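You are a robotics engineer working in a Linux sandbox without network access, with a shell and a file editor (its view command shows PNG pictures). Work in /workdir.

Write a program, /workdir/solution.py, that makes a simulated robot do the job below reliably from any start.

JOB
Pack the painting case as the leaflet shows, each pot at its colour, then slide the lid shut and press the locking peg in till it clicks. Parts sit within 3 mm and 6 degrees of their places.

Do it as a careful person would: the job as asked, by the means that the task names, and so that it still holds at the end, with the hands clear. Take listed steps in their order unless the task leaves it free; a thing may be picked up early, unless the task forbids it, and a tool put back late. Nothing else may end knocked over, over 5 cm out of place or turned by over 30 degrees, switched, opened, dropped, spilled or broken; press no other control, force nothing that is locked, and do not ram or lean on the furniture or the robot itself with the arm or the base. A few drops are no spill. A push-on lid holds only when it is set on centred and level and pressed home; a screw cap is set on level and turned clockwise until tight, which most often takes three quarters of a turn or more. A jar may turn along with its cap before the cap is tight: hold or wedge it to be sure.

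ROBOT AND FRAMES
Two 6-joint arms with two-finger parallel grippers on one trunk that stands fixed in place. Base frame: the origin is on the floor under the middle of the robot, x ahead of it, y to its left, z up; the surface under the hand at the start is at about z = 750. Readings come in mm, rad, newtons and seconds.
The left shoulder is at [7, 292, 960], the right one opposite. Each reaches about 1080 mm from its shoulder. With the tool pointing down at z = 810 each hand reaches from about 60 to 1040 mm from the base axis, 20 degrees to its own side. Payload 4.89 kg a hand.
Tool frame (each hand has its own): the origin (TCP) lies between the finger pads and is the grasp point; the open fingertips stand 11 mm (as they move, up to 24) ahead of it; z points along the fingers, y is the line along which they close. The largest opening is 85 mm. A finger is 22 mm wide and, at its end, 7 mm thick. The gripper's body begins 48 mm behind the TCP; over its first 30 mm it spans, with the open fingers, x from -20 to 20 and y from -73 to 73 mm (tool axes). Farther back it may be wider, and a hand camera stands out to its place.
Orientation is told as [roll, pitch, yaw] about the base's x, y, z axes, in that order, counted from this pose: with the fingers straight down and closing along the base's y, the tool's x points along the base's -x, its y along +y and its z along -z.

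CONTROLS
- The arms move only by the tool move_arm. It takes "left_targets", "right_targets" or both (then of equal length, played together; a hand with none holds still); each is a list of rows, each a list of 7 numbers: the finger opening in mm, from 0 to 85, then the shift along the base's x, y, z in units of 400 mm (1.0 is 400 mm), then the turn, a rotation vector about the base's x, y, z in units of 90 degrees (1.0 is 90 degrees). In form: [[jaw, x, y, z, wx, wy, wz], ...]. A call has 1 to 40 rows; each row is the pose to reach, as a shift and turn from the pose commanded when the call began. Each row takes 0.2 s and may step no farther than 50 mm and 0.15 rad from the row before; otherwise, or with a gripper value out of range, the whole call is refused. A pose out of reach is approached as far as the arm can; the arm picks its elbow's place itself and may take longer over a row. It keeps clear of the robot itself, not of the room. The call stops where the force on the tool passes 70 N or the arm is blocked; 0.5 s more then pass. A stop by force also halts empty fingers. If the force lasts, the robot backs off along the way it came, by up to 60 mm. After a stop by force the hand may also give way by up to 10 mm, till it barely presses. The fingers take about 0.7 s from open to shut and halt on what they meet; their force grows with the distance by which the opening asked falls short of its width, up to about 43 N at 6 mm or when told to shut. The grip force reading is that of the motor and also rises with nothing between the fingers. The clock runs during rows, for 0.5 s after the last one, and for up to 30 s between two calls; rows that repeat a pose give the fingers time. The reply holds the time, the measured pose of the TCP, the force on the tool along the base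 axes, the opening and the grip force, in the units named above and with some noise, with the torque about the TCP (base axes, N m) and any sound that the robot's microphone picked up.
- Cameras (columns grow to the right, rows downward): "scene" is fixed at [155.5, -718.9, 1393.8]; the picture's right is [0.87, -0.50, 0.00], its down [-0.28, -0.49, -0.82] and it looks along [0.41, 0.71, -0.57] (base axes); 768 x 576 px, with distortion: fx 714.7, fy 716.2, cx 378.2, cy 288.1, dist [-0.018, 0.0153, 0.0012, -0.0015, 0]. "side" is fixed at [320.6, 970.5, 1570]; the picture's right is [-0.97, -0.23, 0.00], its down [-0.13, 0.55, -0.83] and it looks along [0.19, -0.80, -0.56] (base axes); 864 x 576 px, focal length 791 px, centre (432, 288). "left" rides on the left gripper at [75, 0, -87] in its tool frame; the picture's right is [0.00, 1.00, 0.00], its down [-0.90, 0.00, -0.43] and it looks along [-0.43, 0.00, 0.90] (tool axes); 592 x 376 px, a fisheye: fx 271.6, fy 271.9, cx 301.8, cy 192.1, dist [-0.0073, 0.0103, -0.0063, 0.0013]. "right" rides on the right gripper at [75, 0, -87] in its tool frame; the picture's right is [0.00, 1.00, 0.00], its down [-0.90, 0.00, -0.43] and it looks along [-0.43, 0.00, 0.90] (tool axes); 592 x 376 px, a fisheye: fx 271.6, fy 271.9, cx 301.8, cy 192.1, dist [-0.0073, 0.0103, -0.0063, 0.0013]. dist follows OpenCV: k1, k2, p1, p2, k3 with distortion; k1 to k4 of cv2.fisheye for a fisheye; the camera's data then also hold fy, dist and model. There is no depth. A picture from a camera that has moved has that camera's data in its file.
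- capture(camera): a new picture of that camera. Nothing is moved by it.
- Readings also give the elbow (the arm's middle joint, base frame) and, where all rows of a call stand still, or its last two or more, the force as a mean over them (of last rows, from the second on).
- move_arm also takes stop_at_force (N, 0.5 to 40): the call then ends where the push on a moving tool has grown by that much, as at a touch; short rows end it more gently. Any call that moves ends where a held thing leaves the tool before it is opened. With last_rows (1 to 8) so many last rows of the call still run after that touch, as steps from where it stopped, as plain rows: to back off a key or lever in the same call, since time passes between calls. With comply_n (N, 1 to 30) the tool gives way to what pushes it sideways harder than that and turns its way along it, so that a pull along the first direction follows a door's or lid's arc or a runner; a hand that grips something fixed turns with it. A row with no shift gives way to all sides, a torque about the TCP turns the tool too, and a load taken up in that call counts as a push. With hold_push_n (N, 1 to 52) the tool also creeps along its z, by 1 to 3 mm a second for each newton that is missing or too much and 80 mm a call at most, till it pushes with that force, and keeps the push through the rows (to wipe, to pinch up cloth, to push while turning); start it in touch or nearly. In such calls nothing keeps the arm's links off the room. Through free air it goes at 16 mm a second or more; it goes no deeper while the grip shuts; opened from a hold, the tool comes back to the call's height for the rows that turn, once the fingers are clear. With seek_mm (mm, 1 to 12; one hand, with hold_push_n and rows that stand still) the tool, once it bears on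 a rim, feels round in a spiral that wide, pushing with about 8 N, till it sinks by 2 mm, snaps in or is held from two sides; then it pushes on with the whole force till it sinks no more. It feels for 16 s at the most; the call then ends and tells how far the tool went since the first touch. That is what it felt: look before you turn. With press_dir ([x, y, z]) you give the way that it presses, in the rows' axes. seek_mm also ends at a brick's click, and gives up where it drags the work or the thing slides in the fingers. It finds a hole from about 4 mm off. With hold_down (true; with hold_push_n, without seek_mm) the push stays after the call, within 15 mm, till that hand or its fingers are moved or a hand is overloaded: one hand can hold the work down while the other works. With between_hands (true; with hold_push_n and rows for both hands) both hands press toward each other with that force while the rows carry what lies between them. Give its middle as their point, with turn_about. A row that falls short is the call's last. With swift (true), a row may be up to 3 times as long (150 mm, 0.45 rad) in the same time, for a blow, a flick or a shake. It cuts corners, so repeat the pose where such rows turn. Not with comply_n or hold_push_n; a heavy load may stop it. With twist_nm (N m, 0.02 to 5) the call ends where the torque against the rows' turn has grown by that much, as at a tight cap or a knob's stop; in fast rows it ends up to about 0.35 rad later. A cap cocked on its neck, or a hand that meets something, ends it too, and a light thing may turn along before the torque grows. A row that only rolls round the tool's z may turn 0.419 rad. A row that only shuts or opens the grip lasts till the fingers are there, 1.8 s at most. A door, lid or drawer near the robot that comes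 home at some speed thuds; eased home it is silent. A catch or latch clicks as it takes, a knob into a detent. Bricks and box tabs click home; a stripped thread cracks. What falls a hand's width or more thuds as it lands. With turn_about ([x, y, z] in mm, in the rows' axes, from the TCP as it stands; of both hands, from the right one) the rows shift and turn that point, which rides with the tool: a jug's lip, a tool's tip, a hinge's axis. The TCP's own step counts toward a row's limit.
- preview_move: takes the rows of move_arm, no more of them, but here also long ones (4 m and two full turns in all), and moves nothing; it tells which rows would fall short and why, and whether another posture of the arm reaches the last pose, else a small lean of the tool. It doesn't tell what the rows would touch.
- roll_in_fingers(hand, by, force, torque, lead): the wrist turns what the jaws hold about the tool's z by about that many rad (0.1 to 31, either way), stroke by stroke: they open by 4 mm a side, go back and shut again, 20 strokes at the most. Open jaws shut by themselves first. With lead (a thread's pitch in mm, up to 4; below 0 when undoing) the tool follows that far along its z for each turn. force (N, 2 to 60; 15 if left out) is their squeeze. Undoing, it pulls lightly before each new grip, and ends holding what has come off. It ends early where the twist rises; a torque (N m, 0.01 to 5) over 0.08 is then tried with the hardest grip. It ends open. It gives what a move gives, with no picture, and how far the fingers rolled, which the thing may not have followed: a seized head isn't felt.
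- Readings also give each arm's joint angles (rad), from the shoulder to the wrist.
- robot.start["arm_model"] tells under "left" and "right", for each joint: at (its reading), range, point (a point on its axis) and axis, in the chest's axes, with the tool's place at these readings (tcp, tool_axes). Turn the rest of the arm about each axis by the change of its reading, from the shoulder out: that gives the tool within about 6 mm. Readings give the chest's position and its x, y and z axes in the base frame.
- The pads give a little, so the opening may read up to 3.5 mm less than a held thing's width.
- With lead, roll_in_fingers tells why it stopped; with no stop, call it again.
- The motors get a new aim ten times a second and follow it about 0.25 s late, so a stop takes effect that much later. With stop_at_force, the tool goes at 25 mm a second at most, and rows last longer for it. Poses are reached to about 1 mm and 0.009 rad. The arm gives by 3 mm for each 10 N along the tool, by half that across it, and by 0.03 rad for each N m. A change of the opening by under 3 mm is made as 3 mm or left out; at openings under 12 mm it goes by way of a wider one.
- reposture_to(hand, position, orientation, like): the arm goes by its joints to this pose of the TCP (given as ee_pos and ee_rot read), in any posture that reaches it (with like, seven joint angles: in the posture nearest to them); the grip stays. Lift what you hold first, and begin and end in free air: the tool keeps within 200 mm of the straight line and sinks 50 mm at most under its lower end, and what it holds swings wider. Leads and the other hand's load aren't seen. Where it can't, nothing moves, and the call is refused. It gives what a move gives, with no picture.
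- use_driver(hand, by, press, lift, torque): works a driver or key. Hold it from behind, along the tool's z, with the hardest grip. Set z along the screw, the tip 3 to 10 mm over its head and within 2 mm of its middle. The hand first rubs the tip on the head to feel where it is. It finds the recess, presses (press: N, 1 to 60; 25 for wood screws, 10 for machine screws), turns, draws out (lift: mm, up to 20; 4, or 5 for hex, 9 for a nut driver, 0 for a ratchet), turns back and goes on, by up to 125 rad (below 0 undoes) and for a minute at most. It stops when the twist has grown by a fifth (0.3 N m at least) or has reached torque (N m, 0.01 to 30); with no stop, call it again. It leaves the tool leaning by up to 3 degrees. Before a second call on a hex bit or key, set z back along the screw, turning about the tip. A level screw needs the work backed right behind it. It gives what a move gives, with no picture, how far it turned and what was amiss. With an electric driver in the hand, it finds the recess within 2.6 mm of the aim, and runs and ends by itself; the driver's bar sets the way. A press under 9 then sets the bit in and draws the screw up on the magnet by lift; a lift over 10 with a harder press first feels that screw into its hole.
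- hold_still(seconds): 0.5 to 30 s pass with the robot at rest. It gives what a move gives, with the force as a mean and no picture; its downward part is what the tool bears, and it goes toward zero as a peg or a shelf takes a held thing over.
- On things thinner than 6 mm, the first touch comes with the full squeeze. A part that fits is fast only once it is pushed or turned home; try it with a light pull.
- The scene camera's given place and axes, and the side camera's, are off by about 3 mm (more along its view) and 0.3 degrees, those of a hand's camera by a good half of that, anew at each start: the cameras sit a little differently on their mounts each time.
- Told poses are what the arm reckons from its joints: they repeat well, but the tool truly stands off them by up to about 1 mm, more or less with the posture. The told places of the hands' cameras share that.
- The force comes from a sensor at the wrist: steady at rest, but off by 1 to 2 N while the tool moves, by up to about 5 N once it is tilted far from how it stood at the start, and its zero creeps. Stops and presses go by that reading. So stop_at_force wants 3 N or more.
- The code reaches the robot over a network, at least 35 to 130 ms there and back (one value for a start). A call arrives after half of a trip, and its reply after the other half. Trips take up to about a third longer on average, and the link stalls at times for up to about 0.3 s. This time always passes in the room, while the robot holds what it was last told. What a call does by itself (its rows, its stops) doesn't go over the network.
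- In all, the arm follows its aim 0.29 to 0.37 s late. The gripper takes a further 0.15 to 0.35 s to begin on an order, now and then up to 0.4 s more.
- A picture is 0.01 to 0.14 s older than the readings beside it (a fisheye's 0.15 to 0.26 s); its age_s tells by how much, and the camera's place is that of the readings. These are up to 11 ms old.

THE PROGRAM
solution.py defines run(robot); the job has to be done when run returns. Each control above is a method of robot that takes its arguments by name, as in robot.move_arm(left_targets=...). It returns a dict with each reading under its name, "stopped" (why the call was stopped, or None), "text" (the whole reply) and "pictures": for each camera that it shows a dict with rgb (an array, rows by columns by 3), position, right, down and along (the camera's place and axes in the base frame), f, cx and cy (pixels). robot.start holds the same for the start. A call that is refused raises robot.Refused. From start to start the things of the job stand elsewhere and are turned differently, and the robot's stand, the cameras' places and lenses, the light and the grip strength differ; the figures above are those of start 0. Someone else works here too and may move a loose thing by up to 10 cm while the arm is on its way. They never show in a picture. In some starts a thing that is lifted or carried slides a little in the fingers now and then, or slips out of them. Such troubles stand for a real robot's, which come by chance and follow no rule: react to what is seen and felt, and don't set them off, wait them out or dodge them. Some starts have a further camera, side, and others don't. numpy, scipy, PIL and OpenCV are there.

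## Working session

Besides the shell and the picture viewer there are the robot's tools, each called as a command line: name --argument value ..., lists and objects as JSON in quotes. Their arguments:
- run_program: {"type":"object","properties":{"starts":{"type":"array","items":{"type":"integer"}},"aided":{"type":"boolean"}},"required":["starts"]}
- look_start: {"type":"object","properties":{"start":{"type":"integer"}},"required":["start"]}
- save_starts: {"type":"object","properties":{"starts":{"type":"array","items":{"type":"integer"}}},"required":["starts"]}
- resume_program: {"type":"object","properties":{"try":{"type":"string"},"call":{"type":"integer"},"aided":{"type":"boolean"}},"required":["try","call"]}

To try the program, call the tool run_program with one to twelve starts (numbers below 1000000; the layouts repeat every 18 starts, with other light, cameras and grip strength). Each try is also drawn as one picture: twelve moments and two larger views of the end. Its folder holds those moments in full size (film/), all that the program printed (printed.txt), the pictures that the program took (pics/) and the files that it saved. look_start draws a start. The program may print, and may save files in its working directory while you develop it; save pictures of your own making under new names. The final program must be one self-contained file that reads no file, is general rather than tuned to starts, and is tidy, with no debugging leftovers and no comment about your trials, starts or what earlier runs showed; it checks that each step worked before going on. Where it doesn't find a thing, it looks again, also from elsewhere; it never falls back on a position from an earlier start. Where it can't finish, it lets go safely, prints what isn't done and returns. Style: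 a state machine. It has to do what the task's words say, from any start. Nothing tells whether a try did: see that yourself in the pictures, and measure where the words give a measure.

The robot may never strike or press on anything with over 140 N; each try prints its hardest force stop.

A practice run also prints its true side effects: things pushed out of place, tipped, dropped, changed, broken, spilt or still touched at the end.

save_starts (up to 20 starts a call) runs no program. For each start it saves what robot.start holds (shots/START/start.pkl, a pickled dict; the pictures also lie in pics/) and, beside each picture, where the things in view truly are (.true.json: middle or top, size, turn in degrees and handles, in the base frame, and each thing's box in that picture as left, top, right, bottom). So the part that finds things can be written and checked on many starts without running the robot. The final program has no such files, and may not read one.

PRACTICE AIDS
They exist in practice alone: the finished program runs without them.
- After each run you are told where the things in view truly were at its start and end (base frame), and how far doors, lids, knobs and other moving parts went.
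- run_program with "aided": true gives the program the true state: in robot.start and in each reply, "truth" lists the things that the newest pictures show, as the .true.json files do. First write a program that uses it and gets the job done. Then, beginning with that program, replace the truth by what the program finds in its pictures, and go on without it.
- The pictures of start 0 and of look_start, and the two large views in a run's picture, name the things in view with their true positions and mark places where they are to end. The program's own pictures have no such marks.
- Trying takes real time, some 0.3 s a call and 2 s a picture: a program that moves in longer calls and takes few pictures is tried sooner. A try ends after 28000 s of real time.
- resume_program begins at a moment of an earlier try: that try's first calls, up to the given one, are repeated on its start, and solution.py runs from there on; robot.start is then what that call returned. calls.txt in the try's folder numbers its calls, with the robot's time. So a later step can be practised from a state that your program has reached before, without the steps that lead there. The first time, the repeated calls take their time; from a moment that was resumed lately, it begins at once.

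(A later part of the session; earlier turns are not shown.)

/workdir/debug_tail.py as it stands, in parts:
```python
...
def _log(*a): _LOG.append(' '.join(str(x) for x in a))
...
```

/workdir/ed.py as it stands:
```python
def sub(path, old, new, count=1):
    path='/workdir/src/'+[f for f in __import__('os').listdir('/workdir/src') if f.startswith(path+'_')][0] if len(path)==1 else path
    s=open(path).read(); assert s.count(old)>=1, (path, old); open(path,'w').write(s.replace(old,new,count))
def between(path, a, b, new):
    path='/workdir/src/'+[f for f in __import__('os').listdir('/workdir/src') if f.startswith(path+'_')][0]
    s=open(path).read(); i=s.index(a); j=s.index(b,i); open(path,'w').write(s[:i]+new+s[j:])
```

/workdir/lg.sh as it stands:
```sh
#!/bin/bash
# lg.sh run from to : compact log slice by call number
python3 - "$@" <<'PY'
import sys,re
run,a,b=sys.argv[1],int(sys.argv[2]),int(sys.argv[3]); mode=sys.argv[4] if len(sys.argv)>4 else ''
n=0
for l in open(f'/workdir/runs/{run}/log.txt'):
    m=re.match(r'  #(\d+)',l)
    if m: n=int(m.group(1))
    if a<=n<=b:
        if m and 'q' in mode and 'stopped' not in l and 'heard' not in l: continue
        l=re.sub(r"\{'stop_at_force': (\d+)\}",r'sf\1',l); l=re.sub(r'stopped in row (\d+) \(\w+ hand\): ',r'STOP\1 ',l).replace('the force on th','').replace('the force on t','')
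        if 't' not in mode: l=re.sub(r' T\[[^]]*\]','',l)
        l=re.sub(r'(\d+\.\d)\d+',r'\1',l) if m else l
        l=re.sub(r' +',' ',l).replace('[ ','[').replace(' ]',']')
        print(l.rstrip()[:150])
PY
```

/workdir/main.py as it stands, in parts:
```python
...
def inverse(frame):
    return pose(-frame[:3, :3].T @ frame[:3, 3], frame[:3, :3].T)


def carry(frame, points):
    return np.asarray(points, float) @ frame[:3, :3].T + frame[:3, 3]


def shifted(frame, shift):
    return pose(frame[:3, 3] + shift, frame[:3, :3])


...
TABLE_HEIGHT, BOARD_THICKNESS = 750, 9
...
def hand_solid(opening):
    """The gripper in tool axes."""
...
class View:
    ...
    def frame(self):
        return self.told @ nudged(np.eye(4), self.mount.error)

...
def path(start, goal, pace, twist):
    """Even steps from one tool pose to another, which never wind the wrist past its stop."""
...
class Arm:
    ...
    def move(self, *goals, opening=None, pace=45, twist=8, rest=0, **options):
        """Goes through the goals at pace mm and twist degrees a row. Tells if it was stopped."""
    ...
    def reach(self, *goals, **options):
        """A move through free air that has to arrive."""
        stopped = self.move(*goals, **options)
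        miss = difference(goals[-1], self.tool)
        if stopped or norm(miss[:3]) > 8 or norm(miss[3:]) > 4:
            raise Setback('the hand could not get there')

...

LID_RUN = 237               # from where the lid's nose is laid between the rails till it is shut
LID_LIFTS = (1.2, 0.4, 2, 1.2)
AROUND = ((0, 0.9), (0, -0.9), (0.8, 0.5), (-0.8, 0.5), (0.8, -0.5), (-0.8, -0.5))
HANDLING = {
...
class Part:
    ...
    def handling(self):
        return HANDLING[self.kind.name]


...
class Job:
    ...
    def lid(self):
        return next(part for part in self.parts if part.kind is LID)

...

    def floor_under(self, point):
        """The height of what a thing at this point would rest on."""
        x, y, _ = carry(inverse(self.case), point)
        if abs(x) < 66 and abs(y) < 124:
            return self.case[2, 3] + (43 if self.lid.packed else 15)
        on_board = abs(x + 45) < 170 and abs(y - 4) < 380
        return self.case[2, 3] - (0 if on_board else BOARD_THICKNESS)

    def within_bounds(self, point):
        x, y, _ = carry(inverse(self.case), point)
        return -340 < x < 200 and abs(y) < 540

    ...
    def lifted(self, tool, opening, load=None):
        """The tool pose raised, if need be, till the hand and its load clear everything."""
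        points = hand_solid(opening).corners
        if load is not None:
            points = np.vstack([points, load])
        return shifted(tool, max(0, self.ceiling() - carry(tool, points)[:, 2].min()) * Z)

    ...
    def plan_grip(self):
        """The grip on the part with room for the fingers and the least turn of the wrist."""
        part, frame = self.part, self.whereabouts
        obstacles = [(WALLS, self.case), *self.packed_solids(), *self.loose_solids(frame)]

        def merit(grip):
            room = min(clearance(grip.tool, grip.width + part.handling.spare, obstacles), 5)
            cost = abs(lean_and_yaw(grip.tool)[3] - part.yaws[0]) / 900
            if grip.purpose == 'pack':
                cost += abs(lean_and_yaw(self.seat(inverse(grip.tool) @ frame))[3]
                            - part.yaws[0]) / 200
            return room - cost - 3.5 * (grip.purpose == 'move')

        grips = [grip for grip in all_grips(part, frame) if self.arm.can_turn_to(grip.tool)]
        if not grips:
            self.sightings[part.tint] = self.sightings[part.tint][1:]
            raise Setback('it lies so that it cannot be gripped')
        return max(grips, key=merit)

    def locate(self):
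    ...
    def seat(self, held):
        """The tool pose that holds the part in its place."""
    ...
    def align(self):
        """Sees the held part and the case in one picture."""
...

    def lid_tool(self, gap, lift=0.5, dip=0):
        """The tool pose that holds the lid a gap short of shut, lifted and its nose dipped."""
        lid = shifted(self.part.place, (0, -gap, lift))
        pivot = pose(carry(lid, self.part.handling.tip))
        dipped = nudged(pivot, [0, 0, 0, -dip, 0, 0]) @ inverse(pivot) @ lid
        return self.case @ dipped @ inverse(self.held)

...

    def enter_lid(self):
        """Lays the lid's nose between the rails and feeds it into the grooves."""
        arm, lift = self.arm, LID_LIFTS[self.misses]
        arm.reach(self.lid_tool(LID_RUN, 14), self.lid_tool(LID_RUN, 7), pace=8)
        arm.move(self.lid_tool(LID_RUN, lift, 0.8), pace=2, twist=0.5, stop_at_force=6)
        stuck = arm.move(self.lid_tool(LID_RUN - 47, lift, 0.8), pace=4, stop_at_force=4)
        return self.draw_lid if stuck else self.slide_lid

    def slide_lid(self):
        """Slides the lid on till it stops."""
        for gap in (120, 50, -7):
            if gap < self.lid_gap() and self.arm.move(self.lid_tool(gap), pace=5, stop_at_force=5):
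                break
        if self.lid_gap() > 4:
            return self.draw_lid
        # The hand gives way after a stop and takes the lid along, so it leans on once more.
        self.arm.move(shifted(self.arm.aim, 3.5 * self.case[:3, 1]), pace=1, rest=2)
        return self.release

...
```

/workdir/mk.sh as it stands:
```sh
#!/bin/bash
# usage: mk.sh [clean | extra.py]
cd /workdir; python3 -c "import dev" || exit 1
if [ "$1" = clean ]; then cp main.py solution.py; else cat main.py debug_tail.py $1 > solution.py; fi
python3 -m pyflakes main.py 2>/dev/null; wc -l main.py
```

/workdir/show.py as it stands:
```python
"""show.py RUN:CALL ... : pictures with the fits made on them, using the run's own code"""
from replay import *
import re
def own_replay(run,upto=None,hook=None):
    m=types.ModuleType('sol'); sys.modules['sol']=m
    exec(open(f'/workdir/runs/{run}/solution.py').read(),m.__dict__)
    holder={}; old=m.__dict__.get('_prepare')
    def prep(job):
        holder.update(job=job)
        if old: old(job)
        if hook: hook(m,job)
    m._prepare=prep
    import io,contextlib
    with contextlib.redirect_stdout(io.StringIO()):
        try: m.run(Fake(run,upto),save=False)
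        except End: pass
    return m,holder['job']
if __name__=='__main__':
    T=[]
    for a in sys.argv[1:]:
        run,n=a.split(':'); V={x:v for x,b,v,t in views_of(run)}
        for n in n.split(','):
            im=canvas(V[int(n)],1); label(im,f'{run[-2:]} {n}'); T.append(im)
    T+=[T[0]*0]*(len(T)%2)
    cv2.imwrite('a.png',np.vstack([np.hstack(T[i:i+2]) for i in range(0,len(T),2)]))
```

```bash
cd /workdir && for r in runs/015_* runs/016_*; do echo -n "$r "; awk '/> slide_lid/{p=1} /> release/{p=0} p' $r/log.txt | grep "^  #" | sed -n '2p;3p' | sed -E 's/.*p\[([^]]*)\].*F\[([^]]*)\] T\[([^]]*)\].*/p \1 F \2 T \3;/' | tr -s ' ' | tr '\n' ' '; echo; done
cat > e.py <<'E'
from ed import *
sub('h', '''LID_RUN = 237               # from where the lid's nose is laid between the rails till it is shut
LID_LIFTS = (1.2, 0.4, 2, 1.2)
''', '''LID_RUN = 240               # from where the lid's nose is held over the front wall till it is shut
LID_LIFTS = (0.8, 2, -0.4, 0.8)     # above the grooves' floors, from one attempt to the next
''')
between('i', "    def lid_tool(", '        """The tool pose that holds the lid a gap', "    def lid_tool(self, gap, lift=0, dip=0):\n")
between('i', "    def enter_lid(", "    def slide_lid(", '''    def enter_lid(self):
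        """The side walls centre the lid's nose; dipped onto the grooves' floors, it slips in."""
        arm, lift = self.arm, LID_LIFTS[self.misses]
        arm.reach(self.lid_tool(LID_RUN, 14), self.lid_tool(LID_RUN, 7), pace=8)
        stuck = arm.move(self.lid_tool(LID_RUN, lift), self.lid_tool(218, lift),
                         self.lid_tool(210, lift, 1.8), self.lid_tool(185, lift, 1.8),
                         pace=3, twist=0.5, stop_at_force=7)
        return self.draw_lid if stuck else self.slide_lid

''')
E
python3 e.py; python3 mkresume.py 016_start42:align:lid 016_start38:align:lid:1 016_start37:align:lid 016_start39:align:lid; ./mk.sh resume.py
```

```text
runs/015_start35 p 1.39 -81.7 72.14 F -0.6, -0.9, -3.0 T -0.37, 0.05, 0.02; p 1.29 -28.9 72.74 F 0.2, 1.5, -3.2 T -0.41, 0.03, 0.01; 
runs/015_start36 p 0.16 -79.89 71.54 F 1.5, -1.2, -1.7 T 0.08, 0.28, -0.01; p 0.26 -28.79 71.14 F 2.5, -0.2, -0.4 T -0.01, 0.14, -0.18; 
runs/016_start37 p -0.08 -80.27 70.31 F 0.3, -0.8, -2.6 T -0.04, -0.18, 0.05; p -0.18 -26.57 69.71 F 0.2, -0.6, -1.5 T 0.01, -0.01, -0.01; 
runs/016_start38 p -0.38 -80.67 76.58 F -0.4, 0.2, -2.5 T -0.19, -0.07, 0.01; p -0.08 -27.67 76.38 F -0.7, 0.6, -1.4 T -0.11, -0.14, 0.04; 
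runs/016_start39 p -1.61 -80.84 69.39 F -0.4, -1.3, -3.0 T -0.41, -0.06, 0.01; p -1.41 -29.94 69.89 F -0.1, 1.0, -2.7 T -0.3, -0.04, -0.01; 
runs/016_start40 p 0.74 -80.58 70.95 F 0.8, -0.2, -3.5 T -0.11, 0.09, -0.03; p 0.94 -29.78 70.85 F 0.1, 0.9, -1.9 T -0.19, 0.05, -0.01; 
runs/016_start41 p 0.33 -79.94 71.48 F 1.4, -0.2, -1.7 T -0.08, 0.02, -0.03; p 0.53 -29.64 71.18 F 0.3, 0.8, -0.6 T -0.11, -0.01, -0.03; 
runs/016_start42 p 0.49 -80.65 70.17 F 0.3, -0.5, -3.5 T -0.05, 0.07, 0.01; p 0.39 -27.55 70.37 F -0.9, 1.0, -3.4 T -0.26, -0.17, 0.06; 
runs/016_start43 p 1.44 -81.32 70.32 F 0.1, -0.5, -2.2 T -0.28, -0.02, -0.03; p 1.24 -29.42 70.62 F -0.1, 1.1, -4.2 T -0.15, -0.02, 0.03; 
runs/016_start44 p -1.47 -81.23 71.37 F 0.2, -0.4, -2.5 T -0.21, -0.03, -0.02; p -0.97 -29.23 71.17 F 0.4, 0.1, -1.7 T -0.08, 0.03, 0.0; 
016_start42 call 170
016_start38 call 180
016_start37 call 170
016_start39 call 170
1609 main.py
```

resume_program --try "016_start42" --call 170

```text
start 42: the program ran to its end; ended at 358 s after 33 calls; force stops 0; side effects: none; picture: runs/017_start42/film.png
truly, at the start (base frame, mm): notched rib middle [530.0, 75.0, 772.0], turned -90.0 degrees; notched rib middle [530.0, 125.0, 772.0], turned -90.0 degrees; blank candle middle [347.0, 129.0, 778.0], turned 0.0 degrees; blank candle middle [399.0, 129.0, 778.0], turned 0.0 degrees; kit brush middle [586.0, -364.0, 777.0], turned -180.0 degrees; red paint pot middle [492.0, -371.0, 774.0], turned 4.0 degrees; green paint pot middle [524.0, -278.0, 774.0], turned -177.0 degrees; blue paint pot middle [552.0, -466.0, 774.0], turned 115.0 degrees; yellow paint pot middle [435.0, -322.0, 774.0], turned -22.0 degrees; sliding lid middle [370.0, -133.0, 777.0], turned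 -90.0 degrees; locking peg middle [327.0, -334.0, 775.0], turned 25.0 degrees; painting case middle [515.0, -119.0, 783.0], turned -90.0 degrees; case kit board middle [470.0, -115.0, 764.0], turned -90.0 degrees; case leaflet middle [787.0, -69.0, 883.0], turned -87.0 degrees
truly, at the end (base frame, mm): notched rib middle [514.0, -185.0, 777.0], turned -90.0 degrees; notched rib middle [514.0, -119.0, 777.0], turned -90.0 degrees; blank candle middle [480.0, -156.0, 784.0], turned 180.0 degrees; blank candle middle [549.0, -156.0, 784.0], turned 0.0 degrees; kit brush middle [514.0, -153.0, 785.0], turned -180.0 degrees; red paint pot middle [538.0, -21.0, 779.0], turned 5.0 degrees; green paint pot middle [538.0, -55.0, 779.0], turned -176.0 degrees; blue paint pot middle [490.0, -20.0, 779.0], turned 116.0 degrees; yellow paint pot middle [490.0, -55.0, 779.0], turned -22.0 degrees; sliding lid middle [515.0, -121.0, 808.0], turned -90.0 degrees; locking peg middle [515.0, -234.0, 802.0], turned 26.0 degrees; painting case middle [515.0, -117.0, 783.0], turned -90.0 degrees; case kit board middle [470.0, -113.0, 764.0], turned -90.0 degrees; tea towel middle [721.0, 500.0, 753.0], its own corners [[836.0, 667.0, 751.0], [831.0, 665.0, 753.0], [832.0, 659.0, 754.0], [832.0, 654.0, 756.0]], 26% lying open
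33 The case is packed, shut and locked.
calls 33 cpu 1
```

resume_program --try "016_start38" --call 180

```text
start 38: the program ran to its end; ended at 408 s after 33 calls; force stops 0; side effects: none; picture: runs/018_start38/film.png
truly, at the start (base frame, mm): notched rib middle [580.0, 125.0, 772.0], turned -90.0 degrees; notched rib middle [580.0, 175.0, 772.0], turned -90.0 degrees; blank candle middle [397.0, 179.0, 778.0], turned 0.0 degrees; blank candle middle [449.0, 179.0, 778.0], turned 0.0 degrees; kit brush middle [635.0, -314.0, 777.0], turned 180.0 degrees; red paint pot middle [546.0, -410.0, 774.0], turned 34.0 degrees; green paint pot middle [597.0, -257.0, 774.0], turned 46.0 degrees; blue paint pot middle [585.0, -334.0, 774.0], turned -12.0 degrees; yellow paint pot middle [533.0, -291.0, 774.0], turned 77.0 degrees; sliding lid middle [420.0, -83.0, 777.0], turned -90.0 degrees; locking peg middle [454.0, -316.0, 775.0], turned 39.0 degrees; painting case middle [565.0, -69.0, 783.0], turned -90.0 degrees; case kit board middle [520.0, -65.0, 764.0], turned -90.0 degrees; case leaflet middle [849.0, -52.0, 883.0], turned -80.0 degrees
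truly, at the end (base frame, mm): notched rib middle [566.0, -134.0, 777.0], turned -90.0 degrees; notched rib middle [565.0, -68.0, 777.0], turned -90.0 degrees; blank candle middle [531.0, -105.0, 784.0], turned -180.0 degrees; blank candle middle [600.0, -104.0, 784.0], turned 0.0 degrees; kit brush middle [566.0, -103.0, 785.0], turned -180.0 degrees; red paint pot middle [589.0, 30.0, 779.0], turned 34.0 degrees; green paint pot middle [589.0, -4.0, 779.0], turned 47.0 degrees; blue paint pot middle [541.0, 30.0, 779.0], turned -12.0 degrees; yellow paint pot middle [541.0, -4.0, 779.0], turned 77.0 degrees; sliding lid middle [565.0, -70.0, 808.0], turned -90.0 degrees; locking peg middle [565.0, -183.0, 802.0], turned 38.0 degrees; painting case middle [565.0, -66.0, 783.0], turned -90.0 degrees; case kit board middle [520.0, -62.0, 764.0], turned -90.0 degrees; tea towel middle [772.0, 550.0, 753.0], its own corners [[886.0, 717.0, 751.0], [881.0, 715.0, 753.0], [882.0, 708.0, 754.0], [882.0, 704.0, 756.0]], 26% lying open
33 The case is packed, shut and locked.
calls 33 cpu 2
```

```bash
cd /workdir && for r in 017_start42 018_start38; do ./lg.sh $r 0 9 t; done; ./lg.sh 018_start38 10 33 | cut -c1-130
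```

```text
> align lid
 #1 296.4 r5 p[-144.1 -41.6 86.6] r[0.0 0.1 89.9] F[0.0, 0.6, -1.3] T[-0.0, 0.0, 0.0] w14.0
 #2 300.0 r15 p[0.6 -270.4 86.6] r[0.0 0.1 89.9] F[-0.4, 0.6, -0.9] T[-0.0, -0.0, 0.0] w14.0
 #3 capture right
 fit pink 0.73 [-0.08 0.26 0.] [0.01 0.01 -0.24]
 fit pink 0.72 [-0.17 0.31 0.43] [0.1 0.29 -0.26]
> enter_lid lid
 #4 301.3 r2 p[0.6 -270.5 77.1] r[-0.1 -0.4 90.0] F[0.1, 0.0, -1.1] T[0.0, 0.0, 0.0] w14.0
 #5 306.8 r24 p[0.9 -214.4 70.2] r[0.1 1.4 89.6] F[0.3, 0.0, -1.1] T[0.0, 0.0, 0.0] w14.0 sf7
> slide_lid lid
 #6 310.0 r13 p[0.8 -150.4 69.0] r[0. 0.2 89.7] F[-0.4, -0.6, -3.1] T[-0.2, 0.0, 0.0] w14.0 sf5
 #7 313.5 r14 p[0.5 -81.4 70.0] r[0. -0.4 89.7] F[0.5, -0.7, -4.0] T[-0.3, 0.0, 0.0] w14.0 sf5
 #8 316.6 r12 p[0.5 -30.2 69.5] r[0.1 -0.6 89.8] F[-0.5, 0.6, -1.1] T[-0.0, -0.0, 0.0] w14.0 sf5 STOP12 the force on
 #9 318.4 r6 p[0.5 -28.8 70.4] r[0. -0.4 89.9] F[1.7, -5.8, -0.8] T[-0.0, 0.0, 0.1] w14.0
> release lid
> align lid
 #1 341.0 r5 p[-142.0 -44.1 87.3] r[0.5 -0.2 90.9] F[-0.6, 0.7, -1.3] T[-0.1, -0.0, 0.0] w14.1
 #2 344.8 r15 p[-0.8 -270.1 86.0] r[0.1 0.1 90.0] F[-0.7, 0.8, -0.9] T[-0.1, -0.1, 0.0] w14.1
 #3 capture right
 fit pink 0.31 [-0.33 -0.19 0.02] [0. -0.03 0.03]
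 fit pink 0.69 [-0.21 0.05 7.48] [-0.07 1.14 -0.21]
 fit pink 0.69 [1.88 0.06 13.49] [-0.05 13.17 -0.23]
 fit pink 0.69 [-3.45 0.03 1.98] [-0.08 -10.92 -0.19]
 fit pink 0.69 [2.74 0.06 19.7] [-0.04 25.15 -0.24]
 fit pink 0.3 [-2.51 0.02 5.7] [-0.01 2.09 -0.19]
> enter_lid lid
 #4 346.4 r2 p[-0.2 -270.8 83.0] r[0. -0.9 89.5] F[-0.5, 0.6, -0.7] T[-0.1, -0.0, 0.0] w14.1
 #5 352.1 r24 p[-0.1 -214.5 77.0] r[0.2 0.8 89.5] F[-1.4, -0.2, -1.3] T[0.0, -0.2, 0.0] w14.1 sf7
> slide_lid lid
 #6 355.6 r13 p[-0.0 -151.5 75.9] r[0. -1.0 89.4] F[-0.5, -0.7, -1.5] T[-0.0, -0.1, -0.0] w14.1 sf5
 #7 359.4 r15 p[0.0 -80.7 75.8] r[-0.1 -1.2 89.4] F[-0.8, 0.1, 0.1] T[-0.1, -0.0, -0.0] w14.1 sf5
 #8 362.6 r12 p[0.0 -31.0 75.8] r[-0.1 -0.9 89.6] F[-0.4, 1.8, 0.0] T[-0.2, -0.1, 0.0] w14.1 sf5 STOP12 the force on
 #9 364.7 r6 p[0.1 -28.3 75.7] r[-0.1 -0.9 89.6] F[-0.8, -3.3, 1.1] T[-0.1, -0.1, 0.0] w14.1
> release lid
 #10 366.1 r1 p[-0.4 -27.8 75.7] r[-0.1 -0.9 89.6] F[-0.8, -0.1, 0.3] w22.4
 #11 367.6 r3 p[-0.4 -28.4 110.5] r[-0.1 -0.9 89.6] F[-0.6, 0.8, 0.1] w22.4
> check lid
 #12 369.4 r5 p[-0.2 -60.4 100.2] r[0.2 -0.1 89.9] F[-0.8, 0.7, 0.3] w85.1
 #13 capture right
 fit pink 0.67 [0.36 2.74 -0.] [0. 0. 0.07]
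> note_packed lid
> choose lid
> search peg
> locate peg
 #14 374.6 r20 p[-46.5 -228.7 122.9] r[-0.2 0.9 -66.4] F[-0.8, 0.7, -0.4] w85.1
 #15 376.8 r7 p[-53.9 -254. 125.8] r[-0.1 0.9 -90.1] F[-1.1, 0.8, 0.0] w85.1
 #16 capture right
 best brass 1 4 0.8 [-112.11 -249.21 12.56] z[-0.02 -0.02 1.] x[1. -0.04 0.02]
 #17 379.3 r6 p[-114.1 -250.7 91.9] r[0.9 0.8 -90.0] F[-0.4, 0.8, 0.2] w29.3
 #18 capture right
 best brass 2 6 0.76 [-110.94 -247.93 16.68] z[-0.01 -0.02 1.] x[0.99 -0.17 0.01]
> grasp peg
 #19 383.1 r11 p[-111.3 -248.9 45.2] r[0.6 1.0 -90.0] F[-0.8, 1.0, 0.2] w29.3 sf5
 #20 384.6 r1 p[-111.3 -248.9 45.2] r[0.6 1.0 -90.0] F[-0.5, 1.3, 0.2] w14.7
> align peg
 #21 386.6 r6 p[-111.7 -248.9 111.7] r[0.6 1.0 -90.0] F[-1.2, 0.3, -0.8] w14.7
 #22 389.5 r10 p[-0.9 -187.5 111.7] r[0. 0.1 -90.0] F[-1.2, 0.7, 0.0] w14.7
 #23 capture right
 fit brass 0.84 [0.04 -0.17 0.01] [0. -0. 0.]
 fit brass 0.84 [-0.33 -0.14 0.67] [0.04 0.1 0.]
 fit pink 0.58 [-1.26 -0.71 0.] [-0. 0. 0.09]
> insert peg
 #24 391.4 r4 p[0.6 -117.3 91.9] r[0. 0.1 -90.0] F[-1.0, 0.8, 0.3] w14.7
 #25 393.9 r10 p[0.9 -117.4 76.9] r[0. 0.1 -90.0] F[-1.1, 1.2, -0.2] w14.7 sf7 STOP9
> press_peg peg
 #26 397.2 r12 p[1.2 -117.4 67.3] r[0.2 0.2 -90.0] F[-2.3, 2.1, 17.0] w14.7 sf26 ['heard: snap']
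 #27 399.0 r1 p[1.1 -117.3 67.3] r[0.2 0.2 -90.0] F[-0.2, 0.5, 0.5] w22.9
 #28 400.5 r3 p[0.2 -117.9 95.0] r[-0.1 -0.1 -90.0] F[-0.4, 0.9, -0.3] w22.9
> check peg
 #29 402.4 r5 p[-0.2 -102.0 100.1] r[-0.1 -0.1 -89.7] F[-1.0, 0.2, 0.1] w85.1
 #30 capture right
 fit pink 0.76 [0.83 -0.8 0.] [-0. 0. -0.21]
 fit brass 0.85 [0.67 1.2 -0.03] [0.08 0. 0.16]
> note_packed peg
> choose peg
> finish
 #31 403.6 r1 p[-1.1 -101.2 100.1] r[-0.1 -0.1 -89.7] F[-0.7, 0.4, 0.1] w85.1
 #32 407.1 r13 p[-60.4 -370.1 220.1] r[0.2 -0.1 0.1] F[-0.7, 1.0, 0.1] w85.1
 #33 408.2 l1 p[-61.0 370.1 218.1] r[-0.1 0. 0.] F[1.0, 0.9, 0.2] w85.1
!! The case is packed, shut and locked.
```

```bash
cd /workdir && cat > drop.py <<'E'

DROP_P = dict(rib=.25, pot=.2, candle=.4, brush=.6, lid=.5, peg=.6)
def _prepare(job):
    rng = np.random.default_rng(int(np.asarray(job.robot.start['pictures']['left']['rgb'], int).sum()))
    done = set(); align = job.align
    def w():
        part, arm = job.part, job.arm
        if part not in done and (done.add(part) or rng.random() < DROP_P[part.kind.name]):
            load = carry(job.held, part.kind.whole.corners)
            spot = shifted(job.seat(job.held), job.case[:3, :2] @ part.handling.inspect)
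            a, b = (job.lifted(t, arm.width, load) for t in (arm.tool, spot))
            steps = [a, *path(a, b, 25, 8)]; k = rng.integers(len(steps))
            arm.reach(a, pace=12); arm.move(steps[k], pace=25); arm.gripped_width = None
            arm.move(steps[min(k + 3, len(steps) - 1)], opening=arm.width + 12, pace=25); arm.move(opening=0)
            _log('!! INJECTED', part.name); job.troubled = True; return job.recover
        return align()
    job.align = w
E
cat > e.py <<'E'
from ed import *
sub('i', '''        return max(grips, key=merit)
''', '''        grip = max(grips, key=merit)
        lowest = carry(grip.tool, hand_solid(grip.width).corners)[:, 2].min()
        grip.tool = shifted(grip.tool, max(0, self.ground_under(frame[:3, 3]) + 0.5 - lowest) * Z)
        return grip
''')
between('i', "    def floor_under(", "    def within_bounds(", '''    def ground_under(self, point):
        """The height of the board or the table at a point."""
        x, y, _ = carry(inverse(self.case), point)
        on_board = abs(x + 45) < 170 and abs(y - 4) < 380
        return self.case[2, 3] - (0 if on_board else BOARD_THICKNESS)

    def floor_under(self, point):
        """The height of what a thing at this point would rest on."""
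        x, y, _ = carry(inverse(self.case), point)
        if abs(x) < 66 and abs(y) < 124:
            return self.case[2, 3] + (43 if self.lid.packed else 15)
        return self.ground_under(point)

''')
E
python3 e.py; ./mk.sh drop.py
```

```text
1617 main.py
```

run_program --starts '[45,46,47,48,49,50]'

```text
start 45: the program ran to its end; ended at 319 s after 180 calls; force stops 0; side effects: none; picture: runs/019_start45/film.png
truly, at the start (base frame, mm): notched rib middle [680.0, 175.0, 772.0], turned -90.0 degrees; notched rib middle [680.0, 225.0, 772.0], turned -90.0 degrees; blank candle middle [497.0, 229.0, 778.0], turned 0.0 degrees; blank candle middle [549.0, 229.0, 778.0], turned 0.0 degrees; kit brush middle [736.0, -264.0, 777.0], turned -180.0 degrees; red paint pot middle [578.0, -362.0, 774.0], turned 25.0 degrees; green paint pot middle [690.0, -178.0, 774.0], turned 25.0 degrees; blue paint pot middle [665.0, -275.0, 774.0], turned -90.0 degrees; yellow paint pot middle [636.0, -198.0, 774.0], turned -153.0 degrees; sliding lid middle [520.0, -33.0, 777.0], turned -90.0 degrees; locking peg middle [456.0, -219.0, 775.0], turned -69.0 degrees; painting case middle [665.0, -19.0, 783.0], turned -90.0 degrees; case kit board middle [620.0, -15.0, 764.0], turned -90.0 degrees; case leaflet middle [923.0, -65.0, 883.0], turned -86.0 degrees
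truly, at the end (base frame, mm): notched rib middle [665.0, -87.0, 777.0], turned -90.0 degrees; notched rib middle [666.0, -20.0, 777.0], turned -90.0 degrees; blank candle middle [497.0, 229.0, 778.0], turned 0.0 degrees; blank candle middle [549.0, 229.0, 778.0], turned 0.0 degrees; kit brush middle [736.0, -264.0, 777.0], turned -180.0 degrees; red paint pot middle [689.0, 77.0, 779.0], turned 34.0 degrees; green paint pot middle [678.0, -43.0, 778.0], turned -73.0 degrees; blue paint pot middle [641.0, 77.0, 779.0], turned -90.0 degrees; yellow paint pot middle [641.0, 43.0, 779.0], turned -153.0 degrees; sliding lid middle [520.0, -33.0, 777.0], turned -90.0 degrees; locking peg middle [456.0, -219.0, 775.0], turned -69.0 degrees; painting case middle [666.0, -19.0, 783.0], turned -90.0 degrees; case kit board middle [620.0, -15.0, 764.0], turned -90.0 degrees; tea towel middle [871.0, 600.0, 753.0], its own corners [[985.0, 767.0, 751.0], [981.0, 766.0, 753.0], [982.0, 759.0, 754.0], [982.0, 754.0, 756.0]], 26% lying open
118 green pot: the fingers met something on their way down
126 green pot: the fingers met something on their way down
177 Stopping: the green pot could not be put in its place
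180 Not in place: green pot, candle, candle, brush, lid, peg
calls 180 cpu 25

start 46: the program ran to its end; ended at 440 s after 260 calls; force stops 0; side effects: none; picture: runs/019_start46/film.png
truly, at the start (base frame, mm): notched rib middle [580.0, 125.0, 772.0], turned -90.0 degrees; notched rib middle [580.0, 175.0, 772.0], turned -90.0 degrees; blank candle middle [397.0, 179.0, 778.0], turned 0.0 degrees; blank candle middle [449.0, 179.0, 778.0], turned 0.0 degrees; kit brush middle [635.0, -314.0, 777.0], turned 180.0 degrees; red paint pot middle [492.0, -302.0, 774.0], turned -77.0 degrees; green paint pot middle [558.0, -274.0, 774.0], turned 88.0 degrees; blue paint pot middle [555.0, -369.0, 774.0], turned 92.0 degrees; yellow paint pot middle [500.0, -255.0, 774.0], turned -90.0 degrees; sliding lid middle [420.0, -83.0, 777.0], turned -90.0 degrees; locking peg middle [352.0, -265.0, 775.0], turned -161.0 degrees; painting case middle [565.0, -69.0, 783.0], turned -90.0 degrees; case kit board middle [520.0, -65.0, 764.0], turned -90.0 degrees; case leaflet middle [813.0, -96.0, 883.0], turned -86.0 degrees
truly, at the end (base frame, mm): notched rib middle [566.0, -136.0, 777.0], turned -90.0 degrees; notched rib middle [565.0, -69.0, 777.0], turned -90.0 degrees; blank candle middle [531.0, -106.0, 784.0], turned -180.0 degrees; blank candle middle [601.0, -106.0, 784.0], turned 0.0 degrees; kit brush middle [566.0, -104.0, 785.0], turned 0.0 degrees; red paint pot middle [588.0, 28.0, 779.0], turned -80.0 degrees; green paint pot middle [589.0, -5.0, 779.0], turned 88.0 degrees; blue paint pot middle [541.0, 29.0, 779.0], turned 93.0 degrees; yellow paint pot middle [541.0, -6.0, 779.0], turned -90.0 degrees; sliding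 lid middle [565.0, -71.0, 808.0], turned -90.0 degrees; locking peg middle [566.0, -184.0, 802.0], turned -161.0 degrees; painting case middle [565.0, -67.0, 783.0], turned -90.0 degrees; case kit board middle [520.0, -64.0, 764.0], turned -90.0 degrees; tea towel middle [772.0, 550.0, 753.0], its own corners [[886.0, 717.0, 751.0], [881.0, 715.0, 753.0], [882.0, 708.0, 754.0], [882.0, 704.0, 756.0]], 26% lying open
260 The case is packed, shut and locked.
calls 260 cpu 25

start 47: the program ran to its end; ended at 292 s after 150 calls; force stops 0; side effects: none; picture: runs/019_start47/film.png
truly, at the start (base frame, mm): notched rib middle [630.0, 175.0, 772.0], turned -90.0 degrees; notched rib middle [630.0, 225.0, 772.0], turned -90.0 degrees; blank candle middle [447.0, 229.0, 778.0], turned 0.0 degrees; blank candle middle [499.0, 229.0, 778.0], turned 0.0 degrees; kit brush middle [685.0, -264.0, 777.0], turned 180.0 degrees; red paint pot middle [505.0, -364.0, 774.0], turned -30.0 degrees; green paint pot middle [599.0, -219.0, 774.0], turned -166.0 degrees; blue paint pot middle [612.0, -334.0, 774.0], turned -105.0 degrees; yellow paint pot middle [497.0, -207.0, 774.0], turned 145.0 degrees; sliding lid middle [470.0, -33.0, 777.0], turned -90.0 degrees; locking peg middle [479.0, -253.0, 775.0], turned 8.0 degrees; painting case middle [615.0, -19.0, 783.0], turned -90.0 degrees; case kit board middle [570.0, -15.0, 764.0], turned -90.0 degrees
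truly, at the end (base frame, mm): notched rib middle [614.0, -87.0, 777.0], turned -90.0 degrees; notched rib middle [614.0, -21.0, 777.0], turned -90.0 degrees; blank candle middle [447.0, 229.0, 778.0], turned 0.0 degrees; blank candle middle [499.0, 229.0, 778.0], turned 0.0 degrees; kit brush middle [685.0, -264.0, 777.0], turned 180.0 degrees; red paint pot middle [652.0, -56.0, 778.0], turned -15.0 degrees; green paint pot middle [599.0, -219.0, 774.0], turned -166.0 degrees; blue paint pot middle [590.0, 77.0, 779.0], turned -105.0 degrees; yellow paint pot middle [497.0, -207.0, 774.0], turned 145.0 degrees; sliding lid middle [470.0, -33.0, 777.0], turned -90.0 degrees; locking peg middle [479.0, -253.0, 775.0], turned 8.0 degrees; painting case middle [614.0, -19.0, 783.0], turned -90.0 degrees; case kit board middle [570.0, -15.0, 764.0], turned -90.0 degrees; tea towel middle [822.0, 600.0, 753.0], its own corners [[936.0, 767.0, 751.0], [931.0, 765.0, 753.0], [932.0, 758.0, 754.0], [932.0, 754.0, 756.0]], 26% lying open
88 red pot: the fingers met something on their way down
96 red pot: the fingers met something on their way down
147 Stopping: the red pot could not be put in its place
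150 Not in place: red pot, yellow pot, green pot, candle, candle, brush, lid, peg
calls 150 cpu 25

start 48: the program ran to its end; ended at 524 s after 282 calls; force stops 0; side effects: none; picture: runs/019_start48/film.png
truly, at the start (base frame, mm): notched rib middle [630.0, 225.0, 772.0], turned -90.0 degrees; notched rib middle [630.0, 275.0, 772.0], turned -90.0 degrees; blank candle middle [447.0, 279.0, 778.0], turned 0.0 degrees; blank candle middle [499.0, 279.0, 778.0], turned 0.0 degrees; kit brush middle [685.0, -214.0, 777.0], turned 180.0 degrees; red paint pot middle [591.0, -303.0, 774.0], turned 139.0 degrees; green paint pot middle [642.0, -128.0, 774.0], turned 73.0 degrees; blue paint pot middle [723.0, -229.0, 774.0], turned 16.0 degrees; yellow paint pot middle [550.0, -155.0, 774.0], turned -90.0 degrees; sliding lid middle [470.0, 17.0, 777.0], turned -90.0 degrees; locking peg middle [470.0, -170.0, 777.0], turned -90.0 degrees; painting case middle [615.0, 31.0, 783.0], turned -90.0 degrees; case kit board middle [570.0, 35.0, 764.0], turned -90.0 degrees; case leaflet middle [891.0, -28.0, 883.0], turned -94.0 degrees
truly, at the end (base frame, mm): notched rib middle [615.0, -37.0, 777.0], turned -90.0 degrees; notched rib middle [614.0, 29.0, 777.0], turned -90.0 degrees; blank candle middle [579.0, -8.0, 784.0], turned -180.0 degrees; blank candle middle [650.0, -7.0, 784.0], turned 0.0 degrees; kit brush middle [632.0, -45.0, 796.0], turned -146.0 degrees; red paint pot middle [639.0, 128.0, 779.0], turned 140.0 degrees; green paint pot middle [639.0, 94.0, 779.0], turned 73.0 degrees; blue paint pot middle [591.0, 127.0, 779.0], turned 16.0 degrees; yellow paint pot middle [591.0, 93.0, 779.0], turned -91.0 degrees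; sliding lid middle [470.0, 17.0, 777.0], turned -90.0 degrees; locking peg middle [470.0, -170.0, 777.0], turned -90.0 degrees; painting case middle [614.0, 31.0, 783.0], turned -90.0 degrees; case kit board middle [570.0, 35.0, 764.0], turned -90.0 degrees; tea towel middle [822.0, 650.0, 753.0], its own corners [[936.0, 817.0, 751.0], [931.0, 815.0, 753.0], [932.0, 808.0, 754.0], [932.0, 804.0, 756.0]], 26% lying open
206 brush: the fingers met something on their way down
216 brush: the fingers met something on their way down
279 Stopping: the brush could not be put in its place
282 Not in place: brush, lid, peg
calls 282 cpu 41

start 49: the program ran to its end; ended at 474 s after 264 calls; force stops 0; side effects: none; picture: runs/019_start49/film.png
truly, at the start (base frame, mm): notched rib middle [580.0, 75.0, 772.0], turned -90.0 degrees; notched rib middle [580.0, 125.0, 772.0], turned -90.0 degrees; blank candle middle [397.0, 129.0, 778.0], turned 0.0 degrees; blank candle middle [449.0, 129.0, 778.0], turned 0.0 degrees; kit brush middle [636.0, -364.0, 777.0], turned -180.0 degrees; red paint pot middle [454.0, -360.0, 774.0], turned -144.0 degrees; green paint pot middle [578.0, -331.0, 774.0], turned 144.0 degrees; blue paint pot middle [531.0, -462.0, 774.0], turned -108.0 degrees; yellow paint pot middle [505.0, -333.0, 774.0], turned 171.0 degrees; sliding lid middle [420.0, -133.0, 777.0], turned -90.0 degrees; locking peg middle [414.0, -296.0, 775.0], turned 14.0 degrees; painting case middle [565.0, -119.0, 783.0], turned -90.0 degrees; case kit board middle [520.0, -115.0, 764.0], turned -90.0 degrees; case leaflet middle [837.0, -166.0, 883.0], turned -97.0 degrees
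truly, at the end (base frame, mm): notched rib middle [567.0, -187.0, 777.0], turned -90.0 degrees; notched rib middle [566.0, -121.0, 777.0], turned -90.0 degrees; blank candle middle [602.0, -157.0, 784.0], turned 0.0 degrees; blank candle middle [531.0, -121.0, 790.0], turned -93.0 degrees; kit brush middle [636.0, -364.0, 777.0], turned -180.0 degrees; red paint pot middle [590.0, -23.0, 779.0], turned -146.0 degrees; green paint pot middle [590.0, -57.0, 779.0], turned -160.0 degrees; blue paint pot middle [542.0, -22.0, 779.0], turned -102.0 degrees; yellow paint pot middle [543.0, -57.0, 780.0], turned 170.0 degrees; sliding lid middle [420.0, -133.0, 777.0], turned -90.0 degrees; locking peg middle [414.0, -296.0, 775.0], turned 14.0 degrees; painting case middle [566.0, -119.0, 783.0], turned -90.0 degrees; case kit board middle [520.0, -115.0, 764.0], turned -90.0 degrees; tea towel middle [771.0, 500.0, 753.0], its own corners [[886.0, 667.0, 751.0], [881.0, 665.0, 753.0], [882.0, 659.0, 754.0], [882.0, 654.0, 756.0]], 26% lying open
84 blue pot: it slipped out of the fingers
162 candle: it is not where it was last seen
202 candle: the fingers met something on their way down
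210 candle: the fingers met something on their way down
261 Stopping: the candle could not be put in its place
264 Not in place: candle, brush, lid, peg
calls 264 cpu 41

start 50: the program ran to its end; ended at 532 s after 285 calls; force stops 0; side effects: none; picture: runs/019_start50/film.png
truly, at the start (base frame, mm): notched rib middle [680.0, 225.0, 772.0], turned -90.0 degrees; notched rib middle [680.0, 275.0, 772.0], turned -90.0 degrees; blank candle middle [497.0, 279.0, 778.0], turned 0.0 degrees; blank candle middle [549.0, 279.0, 778.0], turned 0.0 degrees; kit brush middle [735.0, -214.0, 777.0], turned 180.0 degrees; red paint pot middle [641.0, -285.0, 774.0], turned 45.0 degrees; green paint pot middle [680.0, -143.0, 774.0], turned 174.0 degrees; blue paint pot middle [665.0, -225.0, 774.0], turned -90.0 degrees; yellow paint pot middle [536.0, -141.0, 774.0], turned -23.0 degrees; sliding lid middle [520.0, 17.0, 777.0], turned -90.0 degrees; locking peg middle [470.0, -184.0, 775.0], turned 162.0 degrees; painting case middle [665.0, 31.0, 783.0], turned -90.0 degrees; case kit board middle [620.0, 35.0, 764.0], turned -90.0 degrees
truly, at the end (base frame, mm): notched rib middle [665.0, -35.0, 777.0], turned -90.0 degrees; notched rib middle [665.0, 32.0, 777.0], turned -90.0 degrees; blank candle middle [630.0, -5.0, 784.0], turned 180.0 degrees; blank candle middle [701.0, -5.0, 784.0], turned 180.0 degrees; kit brush middle [665.0, 30.0, 785.0], turned 180.0 degrees; red paint pot middle [689.0, 130.0, 779.0], turned 45.0 degrees; green paint pot middle [689.0, 95.0, 779.0], turned 173.0 degrees; blue paint pot middle [641.0, 129.0, 779.0], turned -90.0 degrees; yellow paint pot middle [641.0, 96.0, 779.0], turned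 -21.0 degrees; sliding lid middle [665.0, 30.0, 808.0], turned -90.0 degrees; locking peg middle [665.0, -83.0, 802.0], turned 165.0 degrees; painting case middle [665.0, 34.0, 783.0], turned -90.0 degrees; case kit board middle [620.0, 37.0, 764.0], turned -90.0 degrees; tea towel middle [872.0, 650.0, 753.0], its own corners [[986.0, 817.0, 751.0], [981.0, 815.0, 753.0], [982.0, 808.0, 754.0], [982.0, 804.0, 756.0]], 26% lying open
285 The case is packed, shut and locked.
calls 285 cpu 30
```

```bash
cd /workdir && grep -H "INJECTED" runs/019_*/log.txt | awk -F'[/:]' '{printf "%s:%s; ", $2, $4}'; echo; awk '/> grasp brush/{p=1} /> locate lid/{p=0} p' runs/019_start50/log.txt | grep -v "^  #.* [rl][0-9]" | cut -c1-130; ./lg.sh 019_start45 110 119 | tail -12;  ./lg.sh 019_start47 82 89 | tail -9; ./lg.sh 019_start48 200 207 | tail -9; ./lg.sh 019_start49 196 203 | tail -9
```

```text
019_start45:!! INJECTED green pot; 019_start46:!! INJECTED red pot; 019_start46:!! INJECTED candle; 019_start46:!! INJECTED brush; 019_start46:!! INJECTED lid; 019_start47:!! INJECTED red pot; 019_start48:!! INJECTED rib; 019_start48:!! INJECTED yellow pot; 019_start48:!! INJECTED candle; 019_start48:!! INJECTED brush; 019_start49:!! INJECTED rib; 019_start49:!! INJECTED green pot; 019_start49:!! INJECTED candle; 019_start50:!! INJECTED rib; 019_start50:!! INJECTED yellow pot; 019_start50:!! INJECTED candle; 019_start50:!! INJECTED candle; 019_start50:!! INJECTED brush; 019_start50:!! INJECTED lid; 
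> grasp brush 
!! INJECTED brush
> recover brush 
  #214 capture right 
    best purple 1 2 0.82 [  34.79 -206.19    5.14] z[-0.    1.    0.01] x[-0.    0.01 -1.  ]
> search brush 
> locate brush 
  #216 capture right 
    best purple 1 4 0.8 [  35.85 -170.83    1.56] z[ 0.01 -1.   -0.02] x[-0.01  0.02 -1.  ]
  #219 capture right 
    best purple 2 6 0.72 [  34.57 -172.27    5.95] z[-0.   -1.    0.03] x[-0.1  -0.03 -0.99]
> grasp brush 
> align brush 
  #225 capture right 
    fit purple 0.43 [ 0.02 -1.07  0.  ] [-0.   -0.   -0.32]
    fit purple 0.53 [-0.99 -0.99 -0.18] [-0.    2.42 -0.68]
    fit purple 0.54 [-0.45 -1.   -0.86] [ 0.01 13.84 -0.7 ]
    fit purple 0.5 [-0.65 -0.99 -0.52] [-0.01 -8.42 -0.71]
    fit purple 0.45 [ 0.47 -1.23 -4.32] [ 0.    0.37 -0.09]
    fit purple 0.48 [-0.33 -0.97  4.93] [ -0.03 -15.35  -0.86]
    case 0.93 [ 0.32 -0.43 -0.18  0.17]
> insert brush 
> release brush 
> check brush 
  #231 capture right 
    case 0.96 [ 0.09  0.03  0.03 -0.01]
    fit purple 0.68 [ 0.45 -0.29 -0.15] [-0.16  0.   -0.28]
> note_packed brush 
> choose brush 
> review lid 
  #233 capture right 
    case 0.99 [ 0.12 -0.01 -0.02 -0.06]
    fit blue 0.73 [ 0.15 -0.4  -0.02] [ 0.06  0.03 -0.37]
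    fit red 0.76 [ 0.02  0.41 -0.02] [0.07 0.09 0.23]
    fit yellow 0.69 [ 0.51 -0.05 -0.04] [0.03 0.02 0.01]
    fit green 0.84 [ 0.43 -0.48 -0.01] [-0.    0.01  0.15]
    fit white 0.95 [ 1.05 -0.49  0.01] [-0.02  0.01 -0.18]
    fit white 0.95 [ 0.05 -0.62 -0.  ] [-0.03 -0.01 -0.17]
    fit purple 0.88 [ 0.53 -1.18 -0.01] [-0.04  0.   -0.27]
> choose lid 
> search lid 
> locate green pot
 #114 215.9 r9 p[-12.2 24.1 113.2] r[0.1 -0.5 32.8] F[0.3, -0.1, 0.0] w85.2
 #115 capture right
 best green 1 6 0.87 [14.86 -24.84 14.39] z[0.85 0.52 -0.02] x[-0.01 -0.02 -1.]
 #116 218.2 r6 p[21.2 -21.0 78.6] r[0.1 1.0 31.5] F[0.5, 0.4, 0.2] w41.9
 #117 capture right
 best green 2 10 0.6 [12.74 -24.18 18.48] z[0.82 0.56 0.11] x[0.09 0.07 -0.99]
> grasp green pot
 #118 222.2 r13 p[14.9 -22.9 51.0] r[0.1 -6.4 34.3] F[0.7, 0.0, 1.9] w41.9 sf5 STOP12 the force on
!! green pot: the fingers met something on their way down
> recover green pot
 #119 223.2 r1 p[14.3 -23.2 80.5] r[-0.1 -6.5 34.3] F[0.7, 0.9, -0.1] w41.9
 best red 1 5 0.83 [41.54 -36.44 19.13] z[0.45 0.89 0.02] x[0.01 0.02 -1.]
 #86 166.3 r6 p[60.3 0.6 80.7] r[-0.2 -28.5 -116.7] F[-0.6, -1.2, -1.1] w42.5
 #87 capture right
 best red 2 11 0.82 [41.41 -36.85 18.68] z[0.46 0.89 0.03] x[0.04 0.01 -1.]
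> grasp red pot
 #88 169.2 r10 p[56.9 -8.8 59.1] r[-0.2 -28.5 -117.1] F[0.8, -1.3, -1.6] w42.8 sf5 STOP7
!! red pot: the fingers met something on their way down
> recover red pot
 #89 170.1 r1 p[56.2 -8.1 82.8] r[-0.1 -28.4 -117.2] F[0.5, -0.8, -1.4] w42.5
 best purple 1 4 0.72 [20.26 -77.81 28.43] z[-0.06 1. -0.03] x[0. -0.03 -1.]
 #204 379.1 r6 p[19.8 -68.3 91.4] r[-0.1 1.4 93.2] F[0.2, -0.7, 0.4] w22.9
 #205 capture right
 best purple 2 6 0.79 [17.39 -76.07 37.2] z[-0.01 0.98 -0.18] x[0.32 -0.17 -0.93]
> grasp brush
 #206 383.1 r12 p[17.8 -70.7 60.4] r[0.1 10.3 90.8] F[-0.3, -0.7, 1.8] w22.9 sf5 STOP12 the force on
!! brush: the fingers met something on their way down
> recover brush
 #207 384.1 r1 p[17.6 -70.7 83.9] r[0.1 10.3 90.8] F[0.1, -0.9, 0.3] w22.9
 #199 354.4 l20 p[-31.0 18.3 99.8] r[-1.2 2.1 77.6] F[-0.4, -0.5, 0.1] w36.0
 #200 356.5 l7 p[-37.7 16.5 95.7] r[-0.1 2.6 100.8] F[-0.2, -0.6, -0.3] w36.0
 #201 capture left
 best white 2 6 0.88 [-34.6 -2.55 30.73] z[-0.21 0.97 -0.11] x[-0.22 -0.16 -0.96]
> grasp candle
 #202 359.5 l11 p[-36.2 4.4 71.0] r[-0.2 6.4 101.7] F[-0.3, -1.2, 1.5] w36.0 sf5 STOP9
!! candle: the fingers met something on their way down
> recover candle
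 #203 360.3 l1 p[-36.2 4.5 79.5] r[-0.2 6.4 101.5] F[-0.5, -0.3, -0.3] w36.0
```

```bash
cd /workdir && python3 show.py 019_start45:115,117 019_start47:85 019_start48:205 019_start49:201 019_start50:214,219,231
```

```text
(no output)
```

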